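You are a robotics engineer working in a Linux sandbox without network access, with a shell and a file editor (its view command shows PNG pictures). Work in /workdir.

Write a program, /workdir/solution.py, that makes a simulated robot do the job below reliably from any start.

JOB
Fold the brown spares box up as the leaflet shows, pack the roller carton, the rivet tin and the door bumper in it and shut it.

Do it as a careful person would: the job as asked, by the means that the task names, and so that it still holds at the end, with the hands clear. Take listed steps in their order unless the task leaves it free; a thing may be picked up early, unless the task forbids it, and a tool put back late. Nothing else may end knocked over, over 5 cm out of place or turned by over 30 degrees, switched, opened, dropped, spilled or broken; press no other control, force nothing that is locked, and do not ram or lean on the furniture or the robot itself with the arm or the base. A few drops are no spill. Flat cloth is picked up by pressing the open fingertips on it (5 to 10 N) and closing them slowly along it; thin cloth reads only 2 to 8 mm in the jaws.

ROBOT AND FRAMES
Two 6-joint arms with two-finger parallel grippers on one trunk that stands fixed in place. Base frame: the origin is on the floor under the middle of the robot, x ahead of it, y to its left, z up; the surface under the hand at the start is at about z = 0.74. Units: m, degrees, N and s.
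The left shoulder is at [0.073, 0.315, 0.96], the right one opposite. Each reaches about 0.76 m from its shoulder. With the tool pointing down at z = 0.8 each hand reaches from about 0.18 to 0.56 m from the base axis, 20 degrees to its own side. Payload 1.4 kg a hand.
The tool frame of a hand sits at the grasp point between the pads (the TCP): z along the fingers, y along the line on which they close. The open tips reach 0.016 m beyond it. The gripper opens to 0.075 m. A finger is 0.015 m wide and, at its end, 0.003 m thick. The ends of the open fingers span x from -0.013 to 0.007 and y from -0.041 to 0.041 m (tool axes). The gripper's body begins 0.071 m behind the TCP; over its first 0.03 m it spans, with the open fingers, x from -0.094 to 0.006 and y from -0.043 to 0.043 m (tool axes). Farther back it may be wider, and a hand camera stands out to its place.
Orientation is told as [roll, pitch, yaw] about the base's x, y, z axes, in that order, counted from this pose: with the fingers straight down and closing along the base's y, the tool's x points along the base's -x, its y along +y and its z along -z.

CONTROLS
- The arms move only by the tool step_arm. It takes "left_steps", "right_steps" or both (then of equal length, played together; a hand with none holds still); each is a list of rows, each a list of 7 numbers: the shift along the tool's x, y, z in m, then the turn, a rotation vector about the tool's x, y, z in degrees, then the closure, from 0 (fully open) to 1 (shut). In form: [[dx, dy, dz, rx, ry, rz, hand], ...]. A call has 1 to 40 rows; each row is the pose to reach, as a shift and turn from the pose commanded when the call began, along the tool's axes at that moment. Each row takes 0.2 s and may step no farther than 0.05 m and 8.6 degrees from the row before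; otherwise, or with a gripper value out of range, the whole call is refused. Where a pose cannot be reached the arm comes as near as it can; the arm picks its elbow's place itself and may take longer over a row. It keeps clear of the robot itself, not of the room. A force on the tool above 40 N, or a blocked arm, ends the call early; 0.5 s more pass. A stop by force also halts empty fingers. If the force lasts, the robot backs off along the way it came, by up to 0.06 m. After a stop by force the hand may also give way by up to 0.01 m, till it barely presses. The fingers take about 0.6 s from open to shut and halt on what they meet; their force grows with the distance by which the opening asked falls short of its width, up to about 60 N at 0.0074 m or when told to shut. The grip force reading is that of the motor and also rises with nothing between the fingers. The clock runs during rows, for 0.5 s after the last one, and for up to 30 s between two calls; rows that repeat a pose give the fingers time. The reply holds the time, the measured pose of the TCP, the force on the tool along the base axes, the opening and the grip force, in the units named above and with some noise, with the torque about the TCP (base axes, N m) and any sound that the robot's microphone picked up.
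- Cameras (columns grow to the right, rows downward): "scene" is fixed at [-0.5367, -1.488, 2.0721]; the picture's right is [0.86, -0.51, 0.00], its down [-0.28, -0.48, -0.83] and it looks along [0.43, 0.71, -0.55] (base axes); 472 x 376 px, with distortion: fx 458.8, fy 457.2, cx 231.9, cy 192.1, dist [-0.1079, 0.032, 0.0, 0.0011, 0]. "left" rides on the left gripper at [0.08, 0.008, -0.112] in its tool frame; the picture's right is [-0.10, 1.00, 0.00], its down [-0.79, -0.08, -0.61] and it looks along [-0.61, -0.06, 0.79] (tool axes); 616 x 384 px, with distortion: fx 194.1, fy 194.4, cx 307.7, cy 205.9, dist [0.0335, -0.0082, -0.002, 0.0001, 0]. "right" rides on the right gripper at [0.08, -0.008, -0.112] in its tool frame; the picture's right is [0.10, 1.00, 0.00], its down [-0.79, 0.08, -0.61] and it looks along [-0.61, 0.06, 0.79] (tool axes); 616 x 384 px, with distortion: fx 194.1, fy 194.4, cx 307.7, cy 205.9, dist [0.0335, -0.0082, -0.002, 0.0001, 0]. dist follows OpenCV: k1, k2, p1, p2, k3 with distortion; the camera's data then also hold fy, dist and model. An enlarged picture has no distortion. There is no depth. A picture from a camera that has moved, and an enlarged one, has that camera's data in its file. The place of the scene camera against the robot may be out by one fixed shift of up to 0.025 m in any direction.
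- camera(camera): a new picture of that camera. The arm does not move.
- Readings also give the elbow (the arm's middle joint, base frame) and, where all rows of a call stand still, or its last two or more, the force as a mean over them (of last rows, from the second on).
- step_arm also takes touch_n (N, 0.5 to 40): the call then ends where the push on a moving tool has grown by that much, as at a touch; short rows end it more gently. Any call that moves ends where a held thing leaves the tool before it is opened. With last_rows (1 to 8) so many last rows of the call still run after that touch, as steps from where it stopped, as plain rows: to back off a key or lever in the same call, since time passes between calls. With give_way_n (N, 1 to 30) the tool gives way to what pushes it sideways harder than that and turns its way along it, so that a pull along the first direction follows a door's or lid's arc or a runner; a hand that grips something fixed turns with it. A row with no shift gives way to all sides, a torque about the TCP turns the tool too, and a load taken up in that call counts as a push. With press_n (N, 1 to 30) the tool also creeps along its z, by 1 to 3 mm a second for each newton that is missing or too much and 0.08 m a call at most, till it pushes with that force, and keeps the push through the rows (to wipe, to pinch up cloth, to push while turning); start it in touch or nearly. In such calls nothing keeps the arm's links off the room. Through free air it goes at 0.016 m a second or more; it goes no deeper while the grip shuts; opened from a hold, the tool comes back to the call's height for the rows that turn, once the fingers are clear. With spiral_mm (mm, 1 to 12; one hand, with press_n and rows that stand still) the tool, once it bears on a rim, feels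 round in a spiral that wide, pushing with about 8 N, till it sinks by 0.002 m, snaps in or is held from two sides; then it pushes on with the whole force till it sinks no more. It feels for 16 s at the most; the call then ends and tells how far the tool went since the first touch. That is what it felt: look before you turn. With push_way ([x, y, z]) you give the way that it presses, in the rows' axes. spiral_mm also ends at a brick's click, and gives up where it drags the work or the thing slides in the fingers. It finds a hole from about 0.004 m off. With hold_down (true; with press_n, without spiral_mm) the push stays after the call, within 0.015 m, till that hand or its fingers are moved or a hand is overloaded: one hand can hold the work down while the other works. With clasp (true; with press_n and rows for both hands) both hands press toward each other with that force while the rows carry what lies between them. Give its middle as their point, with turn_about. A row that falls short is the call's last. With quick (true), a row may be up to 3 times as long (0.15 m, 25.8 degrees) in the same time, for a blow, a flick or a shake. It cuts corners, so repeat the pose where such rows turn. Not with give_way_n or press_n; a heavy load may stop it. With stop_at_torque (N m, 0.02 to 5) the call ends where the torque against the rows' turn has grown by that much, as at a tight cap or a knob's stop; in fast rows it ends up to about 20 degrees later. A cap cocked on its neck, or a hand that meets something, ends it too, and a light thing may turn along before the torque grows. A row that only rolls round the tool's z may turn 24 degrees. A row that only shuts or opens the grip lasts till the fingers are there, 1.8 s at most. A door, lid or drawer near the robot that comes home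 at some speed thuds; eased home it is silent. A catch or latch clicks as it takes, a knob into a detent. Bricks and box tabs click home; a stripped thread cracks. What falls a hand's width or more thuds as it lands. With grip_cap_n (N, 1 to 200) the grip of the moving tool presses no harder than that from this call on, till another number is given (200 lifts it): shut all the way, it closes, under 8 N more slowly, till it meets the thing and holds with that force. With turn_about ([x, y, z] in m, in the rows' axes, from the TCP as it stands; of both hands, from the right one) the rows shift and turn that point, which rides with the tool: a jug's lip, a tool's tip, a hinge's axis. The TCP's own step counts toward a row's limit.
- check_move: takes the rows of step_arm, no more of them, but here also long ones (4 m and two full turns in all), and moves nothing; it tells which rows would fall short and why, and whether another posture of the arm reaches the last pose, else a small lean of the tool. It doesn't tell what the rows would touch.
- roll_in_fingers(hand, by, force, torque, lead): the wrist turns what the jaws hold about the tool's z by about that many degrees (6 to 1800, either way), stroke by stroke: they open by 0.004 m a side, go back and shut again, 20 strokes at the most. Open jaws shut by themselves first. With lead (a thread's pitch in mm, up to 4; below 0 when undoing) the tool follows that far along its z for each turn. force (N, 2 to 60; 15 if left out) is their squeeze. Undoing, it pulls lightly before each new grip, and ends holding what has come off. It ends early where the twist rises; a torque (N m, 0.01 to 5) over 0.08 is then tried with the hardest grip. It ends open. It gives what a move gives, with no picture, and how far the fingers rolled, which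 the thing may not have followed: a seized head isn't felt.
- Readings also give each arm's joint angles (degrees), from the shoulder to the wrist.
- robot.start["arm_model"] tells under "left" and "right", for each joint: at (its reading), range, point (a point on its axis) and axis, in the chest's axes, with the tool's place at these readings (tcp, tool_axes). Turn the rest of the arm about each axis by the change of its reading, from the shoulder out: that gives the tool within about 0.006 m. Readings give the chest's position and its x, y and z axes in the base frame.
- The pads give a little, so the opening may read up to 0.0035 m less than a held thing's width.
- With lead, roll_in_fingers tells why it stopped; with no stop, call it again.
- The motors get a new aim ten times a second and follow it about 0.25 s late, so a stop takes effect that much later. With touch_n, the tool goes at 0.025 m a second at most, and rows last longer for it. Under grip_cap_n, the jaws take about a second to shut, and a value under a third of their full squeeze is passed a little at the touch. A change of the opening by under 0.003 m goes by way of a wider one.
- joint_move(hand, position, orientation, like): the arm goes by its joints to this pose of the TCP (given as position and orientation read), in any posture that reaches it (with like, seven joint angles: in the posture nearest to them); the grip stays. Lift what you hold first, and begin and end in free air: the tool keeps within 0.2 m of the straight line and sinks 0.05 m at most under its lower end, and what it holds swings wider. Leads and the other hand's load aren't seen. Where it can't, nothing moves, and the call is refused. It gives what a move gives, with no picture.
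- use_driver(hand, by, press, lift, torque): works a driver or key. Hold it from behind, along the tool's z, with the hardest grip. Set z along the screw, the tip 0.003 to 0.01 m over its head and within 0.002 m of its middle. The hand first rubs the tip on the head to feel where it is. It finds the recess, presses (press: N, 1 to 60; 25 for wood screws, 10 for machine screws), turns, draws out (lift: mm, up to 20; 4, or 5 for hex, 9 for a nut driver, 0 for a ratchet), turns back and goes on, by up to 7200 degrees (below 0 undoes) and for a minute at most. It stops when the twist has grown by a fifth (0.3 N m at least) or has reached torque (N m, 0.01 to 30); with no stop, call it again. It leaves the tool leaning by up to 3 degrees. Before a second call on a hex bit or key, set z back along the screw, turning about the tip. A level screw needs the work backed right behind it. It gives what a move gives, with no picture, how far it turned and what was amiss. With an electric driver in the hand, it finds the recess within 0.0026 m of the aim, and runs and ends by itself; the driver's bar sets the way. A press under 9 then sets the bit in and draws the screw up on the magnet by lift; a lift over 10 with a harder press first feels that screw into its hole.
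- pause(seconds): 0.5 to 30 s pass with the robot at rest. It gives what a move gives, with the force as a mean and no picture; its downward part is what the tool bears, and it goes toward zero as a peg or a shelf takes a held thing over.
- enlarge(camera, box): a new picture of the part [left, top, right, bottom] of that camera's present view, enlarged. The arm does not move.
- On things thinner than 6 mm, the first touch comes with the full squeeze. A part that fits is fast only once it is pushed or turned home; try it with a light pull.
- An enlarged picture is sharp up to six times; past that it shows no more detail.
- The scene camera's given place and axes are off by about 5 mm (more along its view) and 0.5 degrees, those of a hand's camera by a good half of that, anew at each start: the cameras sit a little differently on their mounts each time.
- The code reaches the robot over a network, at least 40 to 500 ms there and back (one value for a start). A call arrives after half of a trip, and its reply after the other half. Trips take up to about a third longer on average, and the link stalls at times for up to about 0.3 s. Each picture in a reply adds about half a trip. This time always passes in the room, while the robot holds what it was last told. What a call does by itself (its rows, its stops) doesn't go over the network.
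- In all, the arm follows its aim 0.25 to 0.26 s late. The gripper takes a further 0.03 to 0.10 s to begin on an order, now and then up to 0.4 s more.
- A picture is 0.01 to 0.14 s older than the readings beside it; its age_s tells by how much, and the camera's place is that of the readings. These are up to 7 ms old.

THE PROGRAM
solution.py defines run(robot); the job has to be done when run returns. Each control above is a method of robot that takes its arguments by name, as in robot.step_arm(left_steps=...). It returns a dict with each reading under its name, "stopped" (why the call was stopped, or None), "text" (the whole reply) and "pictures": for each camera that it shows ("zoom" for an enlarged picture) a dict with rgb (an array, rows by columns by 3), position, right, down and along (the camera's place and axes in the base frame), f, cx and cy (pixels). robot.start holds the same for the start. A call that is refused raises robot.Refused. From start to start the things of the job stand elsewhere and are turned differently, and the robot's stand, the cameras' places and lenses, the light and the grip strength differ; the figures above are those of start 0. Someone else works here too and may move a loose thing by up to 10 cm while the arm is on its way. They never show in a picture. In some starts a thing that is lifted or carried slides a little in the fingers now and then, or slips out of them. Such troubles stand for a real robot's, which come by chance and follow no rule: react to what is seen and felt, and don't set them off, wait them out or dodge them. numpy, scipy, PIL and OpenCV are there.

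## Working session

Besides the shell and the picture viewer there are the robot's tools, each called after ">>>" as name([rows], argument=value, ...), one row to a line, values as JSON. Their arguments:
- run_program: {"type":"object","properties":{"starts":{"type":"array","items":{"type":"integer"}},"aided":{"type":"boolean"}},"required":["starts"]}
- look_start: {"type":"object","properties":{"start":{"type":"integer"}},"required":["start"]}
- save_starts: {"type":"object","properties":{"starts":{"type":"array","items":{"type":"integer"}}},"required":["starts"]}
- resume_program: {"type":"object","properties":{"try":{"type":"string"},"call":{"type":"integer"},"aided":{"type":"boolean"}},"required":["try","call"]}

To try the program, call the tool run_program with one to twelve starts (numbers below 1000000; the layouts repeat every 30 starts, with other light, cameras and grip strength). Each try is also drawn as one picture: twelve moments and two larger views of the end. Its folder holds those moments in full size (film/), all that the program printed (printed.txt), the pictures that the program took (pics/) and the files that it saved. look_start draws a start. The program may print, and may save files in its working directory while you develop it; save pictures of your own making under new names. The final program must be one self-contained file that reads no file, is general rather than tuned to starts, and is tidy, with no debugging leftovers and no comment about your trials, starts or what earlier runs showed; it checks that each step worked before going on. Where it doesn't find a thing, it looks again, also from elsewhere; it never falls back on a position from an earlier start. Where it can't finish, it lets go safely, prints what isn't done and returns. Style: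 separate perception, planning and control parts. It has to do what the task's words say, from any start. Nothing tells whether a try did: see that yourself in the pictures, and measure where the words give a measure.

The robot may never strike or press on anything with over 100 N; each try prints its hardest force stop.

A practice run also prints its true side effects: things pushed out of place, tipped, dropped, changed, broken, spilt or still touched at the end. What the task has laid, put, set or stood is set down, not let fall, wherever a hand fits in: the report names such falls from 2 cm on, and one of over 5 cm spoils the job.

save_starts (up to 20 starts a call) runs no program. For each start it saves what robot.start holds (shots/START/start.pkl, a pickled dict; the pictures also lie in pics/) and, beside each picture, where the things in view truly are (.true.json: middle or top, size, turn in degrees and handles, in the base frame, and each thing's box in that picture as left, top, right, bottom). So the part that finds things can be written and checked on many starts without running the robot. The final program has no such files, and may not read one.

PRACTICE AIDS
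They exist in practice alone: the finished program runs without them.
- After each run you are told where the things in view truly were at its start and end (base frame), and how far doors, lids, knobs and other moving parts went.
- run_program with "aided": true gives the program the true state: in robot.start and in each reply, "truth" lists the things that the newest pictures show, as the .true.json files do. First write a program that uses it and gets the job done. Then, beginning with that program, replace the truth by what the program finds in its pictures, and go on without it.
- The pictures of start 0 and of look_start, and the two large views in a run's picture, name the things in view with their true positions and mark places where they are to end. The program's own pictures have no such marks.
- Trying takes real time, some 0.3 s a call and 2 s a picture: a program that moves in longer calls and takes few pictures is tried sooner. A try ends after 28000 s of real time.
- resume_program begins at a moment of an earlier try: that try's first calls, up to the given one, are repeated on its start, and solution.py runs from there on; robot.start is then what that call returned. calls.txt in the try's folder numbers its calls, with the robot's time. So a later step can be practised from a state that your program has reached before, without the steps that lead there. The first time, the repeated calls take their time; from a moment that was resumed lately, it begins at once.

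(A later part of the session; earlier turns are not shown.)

```bash
cd /workdir && ls && wc -l src/*.py
```

```text
__pycache__
dev.py
dry.py
lg.sh
mont.py
old
pics
runs
shots
solution.py
src
start0
stub.sh
sub.py
survey.py
t_fit.py
t_lay.py
t_pair.py
t_room.py
t_thing.py
tb.sh
tf.sh
tr.sh
   172 src/a_geometry.py
   137 src/b_arm.py
   155 src/c_things.py
   172 src/c_vision.py
   358 src/c_world.py
   386 src/d_moves.py
   174 src/d_plan.py
   301 src/e_control.py
   473 src/f_task.py
  2328 total
```

```bash
cd /workdir && cat src/d_moves.py
```

```text
from d_plan import *  # build: drop

# ======================================================================================
# Planning: the moves. Each is a list of phases in the box's frame, and begins with a phase
# of one step in free air. Places are in mm here.
# ======================================================================================

TIP_CORNERS = mm(*[(x, y, 0) for x in (6, -5) for y in (-2, 2)])
WIDTH = {"inner": 49.7, "side": 52.5, "flap": 45.0, "wing": 45.0}


def tip_at(place, turn):
    """The tool's pose with the fingertips over a place and about as low as it."""
    return pose(mm(*place) - turn @ TIP - Z * 0.7 * (TIP_CORNERS @ turn[2]).min(), turn)


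def touch_down(at, opening, weight):
    """Steps that land softly on at(0), coming from at(height), and then bear down."""
    return [Step(at(12), opening, speed=0.08), Step(at(6), opening, speed=0.03),
            Step(at(0), opening, speed=0.016), Step(at(0), opening, -3 * Z, 0.016),
            Step(at(0), opening, -weight * Z, 0.04)]


def hold(spot, weight, turn):
    """Bear down on a panel that lies flat."""
    def at(height):
        return tip_at((*spot, BOARD / MM + height), turn)

    return [[Step(at(70))], touch_down(at, 0.0, weight)]


def pinch(crease, top, along, turn):
    """Lift a flat edge: one finger stands inside the crease, the other one draws the edge up."""
    panel, width = PANELS[crease], WIDTH[crease.strip("+-")]
    inset = 11 if crease == "inner" else 14
    stand = panel.pivot / MM + np.abs(panel.axis) * along - panel.outward * inset + Z * 1.4
    wide, weight = (inset + width + 9) * MM, -20 * Z

    def at(angle, opening=None, height=0):
        span = panel.outward * (inset + width * cos(angle)) + Z * (width * sin(angle) - BOARD / MM)
        span = unit(span) * opening / MM if opening else span
        slope = heading([span @ panel.outward, span[2]])
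        return tip_at(stand + span / 2 + Z * height, rot(panel.axis * slope) @ turn)

    lift = touch_down(lambda height: at(0, wide, height), wide, 20) + [Step(at(0), 0, weight, 0.03, dwell=0.8)]
    lift += [Step(at(angle), 0, weight, 0.05, {crease: angle}) for angle in np.linspace(0, top, 8)[1:]]
    leave = [Step(at(top, wide), wide, weight, 0.03, dwell=0.2), Step(at(top, wide, 2), wide, speed=0.08),
             Step(at(top, wide, 20), wide), Step(at(0.3 * top, wide, 50), wide)]
    return [[Step(at(0, wide, 30), wide)], lift[:-1] + [lift[-1].held_for(2)], leave]


def rest_angle(top):
    """The angle to which a crease springs back after it was held at this one."""
    return 0.63 * (top - 10)


def push_over(crease, start, top, along, force, turn):
    """Fold a panel whose edge is off the table with the shut fingers, and ease it back."""
    panel, width = PANELS[crease], WIDTH[crease.strip("+-")]
    hinge = panel.pivot / MM + np.abs(panel.axis) * along
    finger = heading([-turn[:, 2] @ panel.outward, -turn[2, 2]]) + 10

    def spoke(angle):
        return panel.outward * cos(angle) + Z * sin(angle)

    def at(angle, back=0, up=0):
        face = max(angle, finger)
        place = hinge + width * spoke(angle) - 12 * spoke(face) - 4.4 * spoke(face + 90)
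        return tip_at(np.maximum(place, [-np.inf, -np.inf, 0.5]) + panel.outward * back + Z * up, turn)

    def push(angle):
        return (np.interp(angle - start, [0, 25], [0, force]) * spoke(angle + 90)
                - np.interp(angle - finger, [-70, -45, -15, 30], [6, 3.5, 1.5, 0]) * spoke(angle))

    rest = max(start, rest_angle(top))
    over = [Step(at(start, 16, 8)), Step(at(start, 16), speed=0.02), Step(at(start), 0, push(start), 0.03)]
    over += [Step(at(angle), 0, push(angle), 0.06, {crease: angle})
             for angle in np.linspace(start, top, int(abs(top - start) / 8) + 2)[1:]]
    back = [Step(at(angle), 0, push(angle) * share, 0.08, {crease: angle})
            for angle, share in np.linspace((top, 1), (rest, 0), 7)[1:]]
    return [[Step(at(start, 16, 35))], over,
            back + [Step(at(rest, 10, up), angles={crease: rest}) for up in (0, 45)]]


def ear_name(side, end):
    return ("front" if end > 0 else "back") + " ear" + "+-"[side < 0]


def on_ear(side, end, wall, ear, up=0):
    """The place at which an ear is gripped, and the angles of the two creases that carry it."""
    name = ear_name(side, end)
    angles = {name: ear, PANELS[name].parent: wall}
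    return apply(fold(angles)[name], mm(side * (119 + up), end * 114, 1.4)) / MM, angles


def twist_ear(side, end, wall, start, top, slack, turn):
    """Take an ear between the fingers and swing it in. The hand begins turned ahead by the slack."""
    def step(wall, ear, opening, up=0):
        place, angles = on_ear(side, end, wall, ear, up)
        turned = rot(Y * side * 10) @ rot(Z * side * end * max(ear, slack)) @ turn
        return Step(tip_at(place, turned), opening * MM, speed=0.08, angles=angles)

    rest = rest_angle(top) - 2
    swing = [step(np.interp(ear - start, [0, 20], [wall, 80]), ear, 1.5 + 0.6 * max(0, slack - ear))
             for ear in np.linspace(start, top, int(abs(top - start) / 7) + 2)]
    back = [step(80, ear, 1.5) for ear in np.linspace(top, rest, 6)]
    return [[step(wall, start, 45, 50)], [step(wall, start, 45)] + swing + [swing[-1].held_for(5)],
            back + [step(wall, rest, 30).held_for(0.2), step(wall, rest, 30, 50)]]


def bear_on_ear(side, wall, ear, lean_x):
    """Grip a back ear and press it on the floor, which stands its side wall upright."""
    def step(wall, opening, up=0, weight=0, speed=0.08):
        place, angles = on_ear(side, -1, wall, ear)
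        turn = rot(Y * side * (86 - wall)) @ attitude(side * (90 - ear), lean_x)
        return Step(tip_at(place + Z * up, turn), opening * MM, -weight * Z, speed, angles)

    return [[step(wall, 30, 50)],
            [step(wall, 30), step(wall, 0).held_for(0.6), step(92, 0, 0, 5, 0.03), step(92, 0, 0, 14, 0.05)],
            [step(92, 0, 0, 2, 0.1), step(92, 30), step(92, 30, 5)], [step(92, 30, 60)]]


# ---- Strokes across the front and back creases. A row holds the place (y, z) of one fingertip,
# the hand's lean towards +y, its opening and the force (y, z) that it exerts. Strokes run
# along the panels, so their clearances are reckoned as if the box were flat.

FLAT = dict.fromkeys(CREASES, 0.0)


def stroke(rows, finger, leans_x=(0, 0), parts=4, speed=0.05):
    """Steps from the first row on. The finger is 1 for the one towards +y, else -1."""
    rows, steps = np.vstack([np.linspace(a, b, parts + 1)[1:] for a, b in zip(rows, rows[1:])] or rows), []
    for lean_x, (y, z, lean, opening, *push) in zip(np.linspace(*leans_x, len(rows)), rows):
        turn = attitude(0, lean_x, lean)
        place = mm(0, y, z) - turn @ (TIP + Y * finger * opening * MM / 2)
        steps.append(Step(pose(place, turn), opening * MM, (0, *push), speed, FLAT))
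    return steps


def outside(panel, distance, **angles):
    """The place (y, z) on a panel's outer face at this distance from its crease."""
    flat = PANELS[panel].pivot * Y + PANELS[panel].outward * distance * MM
    return apply(fold(angles)[panel], flat)[1:] / MM


def on_inner(front, top, inner, distance):
    place = outside("inner", distance, front=front, top=top, inner=inner)
    return place + [2 * max(0, sin(front + top + inner)), 0]


def roll_front(angles):
    """Raise the front wall, roll the inner wall over it and lever its tabs into their slots."""
    now = np.array([angles["front"], angles["top"], angles["inner"]])

    def on(front, top, inner, distance):
        return on_inner(*np.maximum((front, top, inner), now), distance)

    def astride(y, z, lean, heel, *push):
        return (y, z, lean, (heel - y) / cos(lean), *push)

    def squeezing(rows, parts):
        return [Step(step.tool, 0, step.push, step.speed, FLAT) for step in stroke(rows, -1, (-5, -5), parts)]

    upright = [(*on(70, 15, 15, 31), 25, 36, -2, -2), (*on(82, 16, 15, 31), 22, 36, -2, -1),
               astride(*on(91, 28, 26, 32), 15, 90, -2.9, -4.1), astride(*on(91, 42, 26, 32), 15, 90, -2.3, -4.7)]
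    if now[0] < 20:
        edge = outside("inner", 50, **angles)
        y, z = edge[0] - 2, max(2.5, edge[1] - 10)
        entry = [(y + 13, z + 34, 42, 0, 0, 0), (y + 13, z + 6, 42, 0, 0, 0),
                 (y + 13, z, 42, 0, 0, 0), (y, z, 42, 0, -4.5, 0)]
        rising = [(*on(10, 12, 14, 46), 42, 0, -4.5, 1), (*on(30, 15, 15, 44), 38, 0, -3, 0.5),
                  (*on(55, 15, 15, 43), 30, 36, -2, 0)]
    else:
        y, z = on(0, 0, 0, 31)
        entry = [(y + 25, z + 35, 30, 20, 0, 0), (y + 15, z + 8, 30, 20, 0, 0), (y, z, 30, 20, -1, 0)]
        rising = []
    over = [astride(*on(91, 62, 26, 33), 20, 86, -1.5, -5), astride(*on(91, 62, 26, 19), 25, 78, -4, -7),
            astride(*on(91, 66, 26, 19), 25, 80, -2, -7)]
    down = [astride(50, 45, 22, 80, -1.5, -9), astride(50, 38, 20, 80, -1.5, -10),
            astride(49, 26, 12, 79, -1.5, -7), astride(48, 14, 3, 79, -1, -4), astride(48, 8, 0, 79, 0, -2.5)]
    shut, levered = (67.5, 7, 0, 10.4, 0, -4), (67.5, 7, -9, 14, 0, -9)
    return [stroke(entry[:1], -1),
            stroke(entry[:2], -1, parts=1, speed=0.1) + stroke(entry[1:], -1, parts=1, speed=0.025)
            + stroke(entry[-1:] + rising + upright, -1),
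            stroke(upright[-1:] + over, -1), stroke(over[-1:] + down, -1, (0, -5)),
            squeezing([shut], 1) + squeezing([shut, levered], 12) + squeezing([levered, shut], 5)
            + stroke([shut, (67.5, 7, 0, 11, 0, -1.5)], -1, (-5, -5), 1) * 6,
            stroke([(67, 7, 0, 12, 0, -1.5), (52, 9, 0, 42, 0, 0), (52, 90, 0, 42, 0, 0)], -1, (-5, -5))]


def lift_by_flap(angles):
    """Grip the lid's flap and swing the lid up with it, so that the back wall leaves the table."""
    def step(back, opening=0, distance=16):
        back = max(back, angles["back"])
        lid = max(min(back, 7), angles["lid"])
        flap = angles["flap"] - np.interp(back, [20, 55], [0, 22])
        turn = rot(X * (90 - back - lid - flap)) @ attitude(0, -10 - back / 4)
        place = mm(-40, *outside("flap", distance, back=back, lid=lid, flap=flap))
        return Step(pose(place - turn @ (TIP - Y * BOARD / 2), turn), opening * MM)

    up = [step(back) for back in range(5, 56, 5)]
    return [[step(0, 30, 70)], [step(0, 30), step(0).held_for(0.8)] + up + [up[-1].held_for(5)],
            up[:4:-1] + [step(28), step(26, 30).held_for(0.4), step(26, 30, 70)]]


def on_lid(back, lid, distance, lean, opening, force=None):
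    """A row that pushes the lid from behind, somewhat downward so that the box does not tip."""
    force = force or min(200 / distance, np.interp(lid, [7, 12], [1.7, 9]))
    slope = back + lid
    return (*outside("lid", distance, back=back, lid=lid), lean, opening,
            force * (sin(slope) + 0.35 * cos(slope)), force * (cos(slope) - 0.35 * sin(slope)))


def raise_back(angles):
    """Push the lid from behind until the back wall is upright, and ease it back."""
    y, z = outside("lid", 70, **angles)
    up = [(y - 80, z - 5, -62, 0, 0, 0), (y, z, -62, 0, 0, 0), on_lid(50, 4, 70, -60, 0),
          on_lid(70, 4, 70, -50, 0), on_lid(90, 6, 70, -45, 0), on_lid(90, 12, 70, -45, 0),
          on_lid(90, 30, 70, -40, 0)]
    y, z = outside("lid", 70, back=47, lid=12)
    down = [up[-1], on_lid(70, 20, 70, -45, 0, 1), (y, z, -50, 0, 0, 0), (y - 25, z, -50, 0, 0, 0)]
    push = stroke(up, 1, (-8, -8), speed=0.07)
    return [stroke(up[:1], 1, (-8, -8)), push + [push[-1].held_for(6)], stroke(down, 1, (-8, -8), speed=0.07)]


# ---- Shutting. The hand at the back brings the lid down. The hand at the front backs up the
# front wall, tucks the flap in behind it and presses the lid home. Their steps match one by one.

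AJAR = 61  # where the lid is told to stand while the flap swings over the front wall


def in_step(front, back):
    return {"left": stroke(front, -1, (-8, -8), 5, 0.07), "right": stroke(back, 1, (-8, -8), 5, 0.07)}


def astride_lid(lid, *push, gap=0):
    """A row with one finger on the lid and the other one behind the back wall."""
    place = outside("lid", 42, back=90, lid=lid)
    span = place - [-78 - gap, 42]
    return (*place, -heading(span), np.hypot(*span), *push)


LID_AJAR = (120, 120, 50, 0, 0, 0), astride_lid(AJAR, 1, -4.5, gap=3)
LID_TUCKED = (100, 115, 42, 0, 0, 0), astride_lid(76, 1.5, -4.5)


def swing_lid(angles):
    def swung(back, lid, *rest):
        return on_lid(max(back, angles["back"]), np.clip(angles["lid"], lid, 58), *rest)

    y, z = outside("lid", 48, **angles)
    slope = angles["back"] + angles["lid"]
    swing = [swung(70, 20, 47, -48, 15, 1.6), swung(90, 30, 45, -45, 45), swung(90, 48, 43, -42, 50),
             astride_lid(AJAR, 1.5, -4.5, gap=3)]
    back = [(y - 25 * sin(slope), z + 3 - 25 * min(cos(slope), 0), -55, 0, 0, 0),
            *[(y, z, -55, 0, 0, 0)] * 2, *swing, *[LID_AJAR[1]] * 2]
    front = [(125, 80, 45, 0, 0, 0), (95, 43, 45, 0, 0, 0), (80, 43, 45, 0, 0, 0),
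             *[(80, 43, 45, 0, -0.9 * row[4], 0) for row in swing], (125, 55, 50, 0, 0, 0), LID_AJAR[0]]
    return in_step(front[:1], back[:1]), in_step(front, back)


def tuck_flap(angles):
    def on_flap(lid, flap, force, off=2):
        y, z = outside("flap", 27, back=89, lid=lid + 1, flap=flap)
        return y + off, z, 45, 0, -force, -0.2 * force

    lid = angles["back"] + angles["lid"] - 90
    front = [on_flap(lid, angles["flap"], 0, 14), on_flap(lid, angles["flap"], 0), on_flap(lid, 85, 1.8),
             on_flap(lid, 104, 3.2), on_flap(72, 104, 3.2), on_flap(77, 102, 3)]
    back = [LID_AJAR[1], LID_AJAR[1], astride_lid(AJAR, 2.2, -4), astride_lid(AJAR, 3.6, -3),
            astride_lid(AJAR + 72 - lid, 3.6, -3), astride_lid(AJAR + 78 - lid, 3.4, -3.5)]
    y, z = front[-1][:2]
    return in_step([LID_AJAR[0], *front, (y + 18, z + 6, 45, 0, 0, 0), LID_TUCKED[0]],
                   [LID_AJAR[1], *back, *[LID_TUCKED[1]] * 2])


def press_lid():
    pressing, clear = (48, 54, 25, 0, -1, -8), (-70, 120, -25, 60, 0, 0)
    down = in_step([LID_TUCKED[0], (45, 105, 25, 0, 0, 0), (47, 66, 25, 0, 0, -1), (48, 56, 25, 0, 0, -2), pressing],
                   [LID_TUCKED[1], LID_TUCKED[1], astride_lid(84, 2, -4), astride_lid(88, 2, -4), astride_lid(88, 3.5, -4)])
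    away = in_step([pressing, *[(48, 54, 25, 0, 0, -6)] * 2, (48, 57, 25, 0, 0, 0), (60, 130, 25, 0, 0, 0)],
                   [astride_lid(88, 3.5, -4), astride_lid(88, 0, 0), clear, clear, clear])
    return down, away


# ---- Carrying things

def grasps(thing):
    """Poses of the tool in a thing's frame, each with the width gripped and how unsure it is."""
    if thing.is_round:
        ways = itertools.product([0], (0, -15, -28, -38, -45), range(0, 360, 15))
    else:
        ways = [*itertools.product([0], (0, -15, 15, -30), (0, 180)),
                *itertools.product([0], (0, -15, -30), (90, 270) * bool(thing.size[0] < 63 * MM)),
                *itertools.product((10, -10, 18, -18), (0, -20), (0, 180))]
    for roll, tilt, azimuth in ways:
        turn = rot(Z * azimuth) @ attitude(0, tilt, roll)
        middle = Z * (thing.size[2] / 2 + 2 * MM)
        width = thing.size[1 - azimuth // 90 % 2]
        unsure = (0.2 * abs(tilt) + 1.5 * abs(roll)) * MM + 0.3 * (width - thing.size[1])
        yield pose(middle - turn @ mm(-3, 0, 8), turn), width, unsure


def carry(world, thing, goal, grasp, width):
    """Take a thing to the goal, no higher above the table than it has to be."""
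    def step(frame, height, opening, speed=0.1, **rest):
        return Step(inverse(world.box) @ pose(Z * height * MM) @ frame @ grasp, opening, speed=speed, **rest)

    def clear(frame, height):
        frame = pose(Z * height * MM) @ frame
        balls = np.vstack([thing.balls(frame), hand_balls(frame @ grasp, width)])
        return min([gap_to_box(world.box, world.angles, balls)]
                   + [other.gaps(balls).min() for other in world.others(thing)]) > 12 * MM

    count = int(np.linalg.norm((goal - thing.frame)[:3, 3]) / 0.03) + 5
    frames = [blend(thing.frame, goal, share) for share in np.linspace(0, 1, count)]
    heights = [next((height for height in (14, 40, 75) if clear(frame, height)), 90) for frame in frames]
    heights = [max(heights[max(k - 1, 0):k + 2]) for k in range(count)]
    wide, ajar = min(width + 26 * MM, FULL_OPENING), min(width + 10 * MM, FULL_OPENING)
    return [[step(thing.frame, max(heights[0], 55), FULL_OPENING)],
            [step(thing.frame, 25, wide), step(thing.frame, 0, wide, 0.04, dwell=0.2),
             step(thing.frame, 0, 0, dwell=1)],
            [step(thing.frame, 8, 0, 0.04)] + [step(*place, 0) for place in zip(frames, heights)],
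            [step(goal, 14, 0, 0.06), step(goal, 0, 0, 0.016), step(goal, 0, 0, 0.016, push=-1.5 * Z, dwell=0.4)],
            [step(goal, 0, 0), step(goal, 0, ajar, dwell=0.6), step(goal, 30, ajar, 0.06), step(goal, 80, ajar)]]


def plan_carry(world, hand, thing, goals, like=None):
    """A roomy way to take a thing to one of the goals. A grasp like the given pose is preferred."""
    def room(tool, opening):
        rooms = Posture.at(world, hand, Step(tool, opening)).rooms(touching=True, handled=thing)
        return min(*rooms.values(), 20 * MM)

    takings, options = [], []
    for grasp, width, unsure in grasps(thing):
        taking = room(thing.frame @ grasp, min(width + 26 * MM, FULL_OPENING))
        unsure += 0 if like is None else 0.1 * MM * difference(like, thing.frame @ grasp)[1]
        takings += [(taking - unsure, grasp, width)] * bool(taking > 0)
    for merit, grasp, width in sorted(takings, key=lambda option: -option[0])[:16]:
        for rank, goal in enumerate(goals):
            leaving = room(goal @ grasp, width + 10 * MM)
            options += [(merit + leaving - 2 * MM * rank / len(goals), goal, grasp, width)] * bool(leaving > 0)
    options.sort(key=lambda option: -option[0])
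    job = Job(hand, lambda option: carry(world, thing, *option[1:]), options[:20], thing)
    return choose_moves(world, job, wanted=3 * MM)[0]


WORK_ZONE = mm([(-178, -335, 0), (178, 140, 50)], [(-100, 0, 0), (100, 196, 50)], [(-25, -400, 0), (55, 240, 50)])


def work_zone_gaps(start, goal, balls):
    """To all that the box sweeps on its way to the goal, and to the room for folding it there."""
    swept = [(blend(start, goal, share), block) for share in np.linspace(0, 1, 5) for block in PANEL_BLOCKS]
    flat = balls * [1, 1, 0, 1] + [0, 0, TABLE_Z, 0]
    return np.min([gaps_to_block(carried(inverse(frame), flat), block)
                   for frame, block in swept + [(goal, block) for block in WORK_ZONE]], 0)


def from_left_arm(frame):
    return np.linalg.norm(frame[:2, 3] - ARM_BASE["left"][:2])


def parking_places(world, thing, workplace):
    """Places for a thing near the left hand and out of the way, the roomiest first."""
    room = world.room
    frames = [pose([x, y, TABLE_Z], rot(Z * yaw)) for x in np.arange(0.27, 0.62, 0.015)
              for y in np.arange(0.1, 0.45, 0.015) for yaw in (0, 90)]
    balls = np.array([thing.balls(frame) for frame in frames])
    flat = balls.reshape(-1, 4)
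    gaps = [work_zone_gaps(world.box, workplace, flat), room.gaps(flat) - 50 * MM,
            np.minimum(flat[:, 0] - room.near, room.left - flat[:, 1]) - 5 * MM]
    gaps += [other.gaps(flat) - 15 * MM for other in world.others(thing)]
    reach = np.array([from_left_arm(frame) for frame in frames])
    merits = np.minimum(np.min(gaps, 0).reshape(balls.shape[:2]).min(1), 30 * MM) - 0.6 * (reach - 0.36) ** 2 - (reach > 0.53)
    return [frames[k] @ pose(rotation=rot(Z * yaw)) for k in np.argsort(-merits)[:3]
            for yaw in (range(0, 360, 60) if thing.is_round else (0, 180))]


def handover_places(world):
    """A place on the flat blank that both hands reach."""
    spot = np.clip(apply(inverse(world.box), [0.35, 0, 0]), mm(-50, -220, 2.8), mm(50, 130, 2.8))
    return [world.box @ pose(spot, rot(Z * yaw)) for yaw in (0, 180, 45, 225, 90, 270)]


def packing_places(world, thing):
    return [world.box @ pose(thing.slot, rot(Z * yaw)) for yaw in range(0, 360, 15 if thing.is_round else 180)]
```

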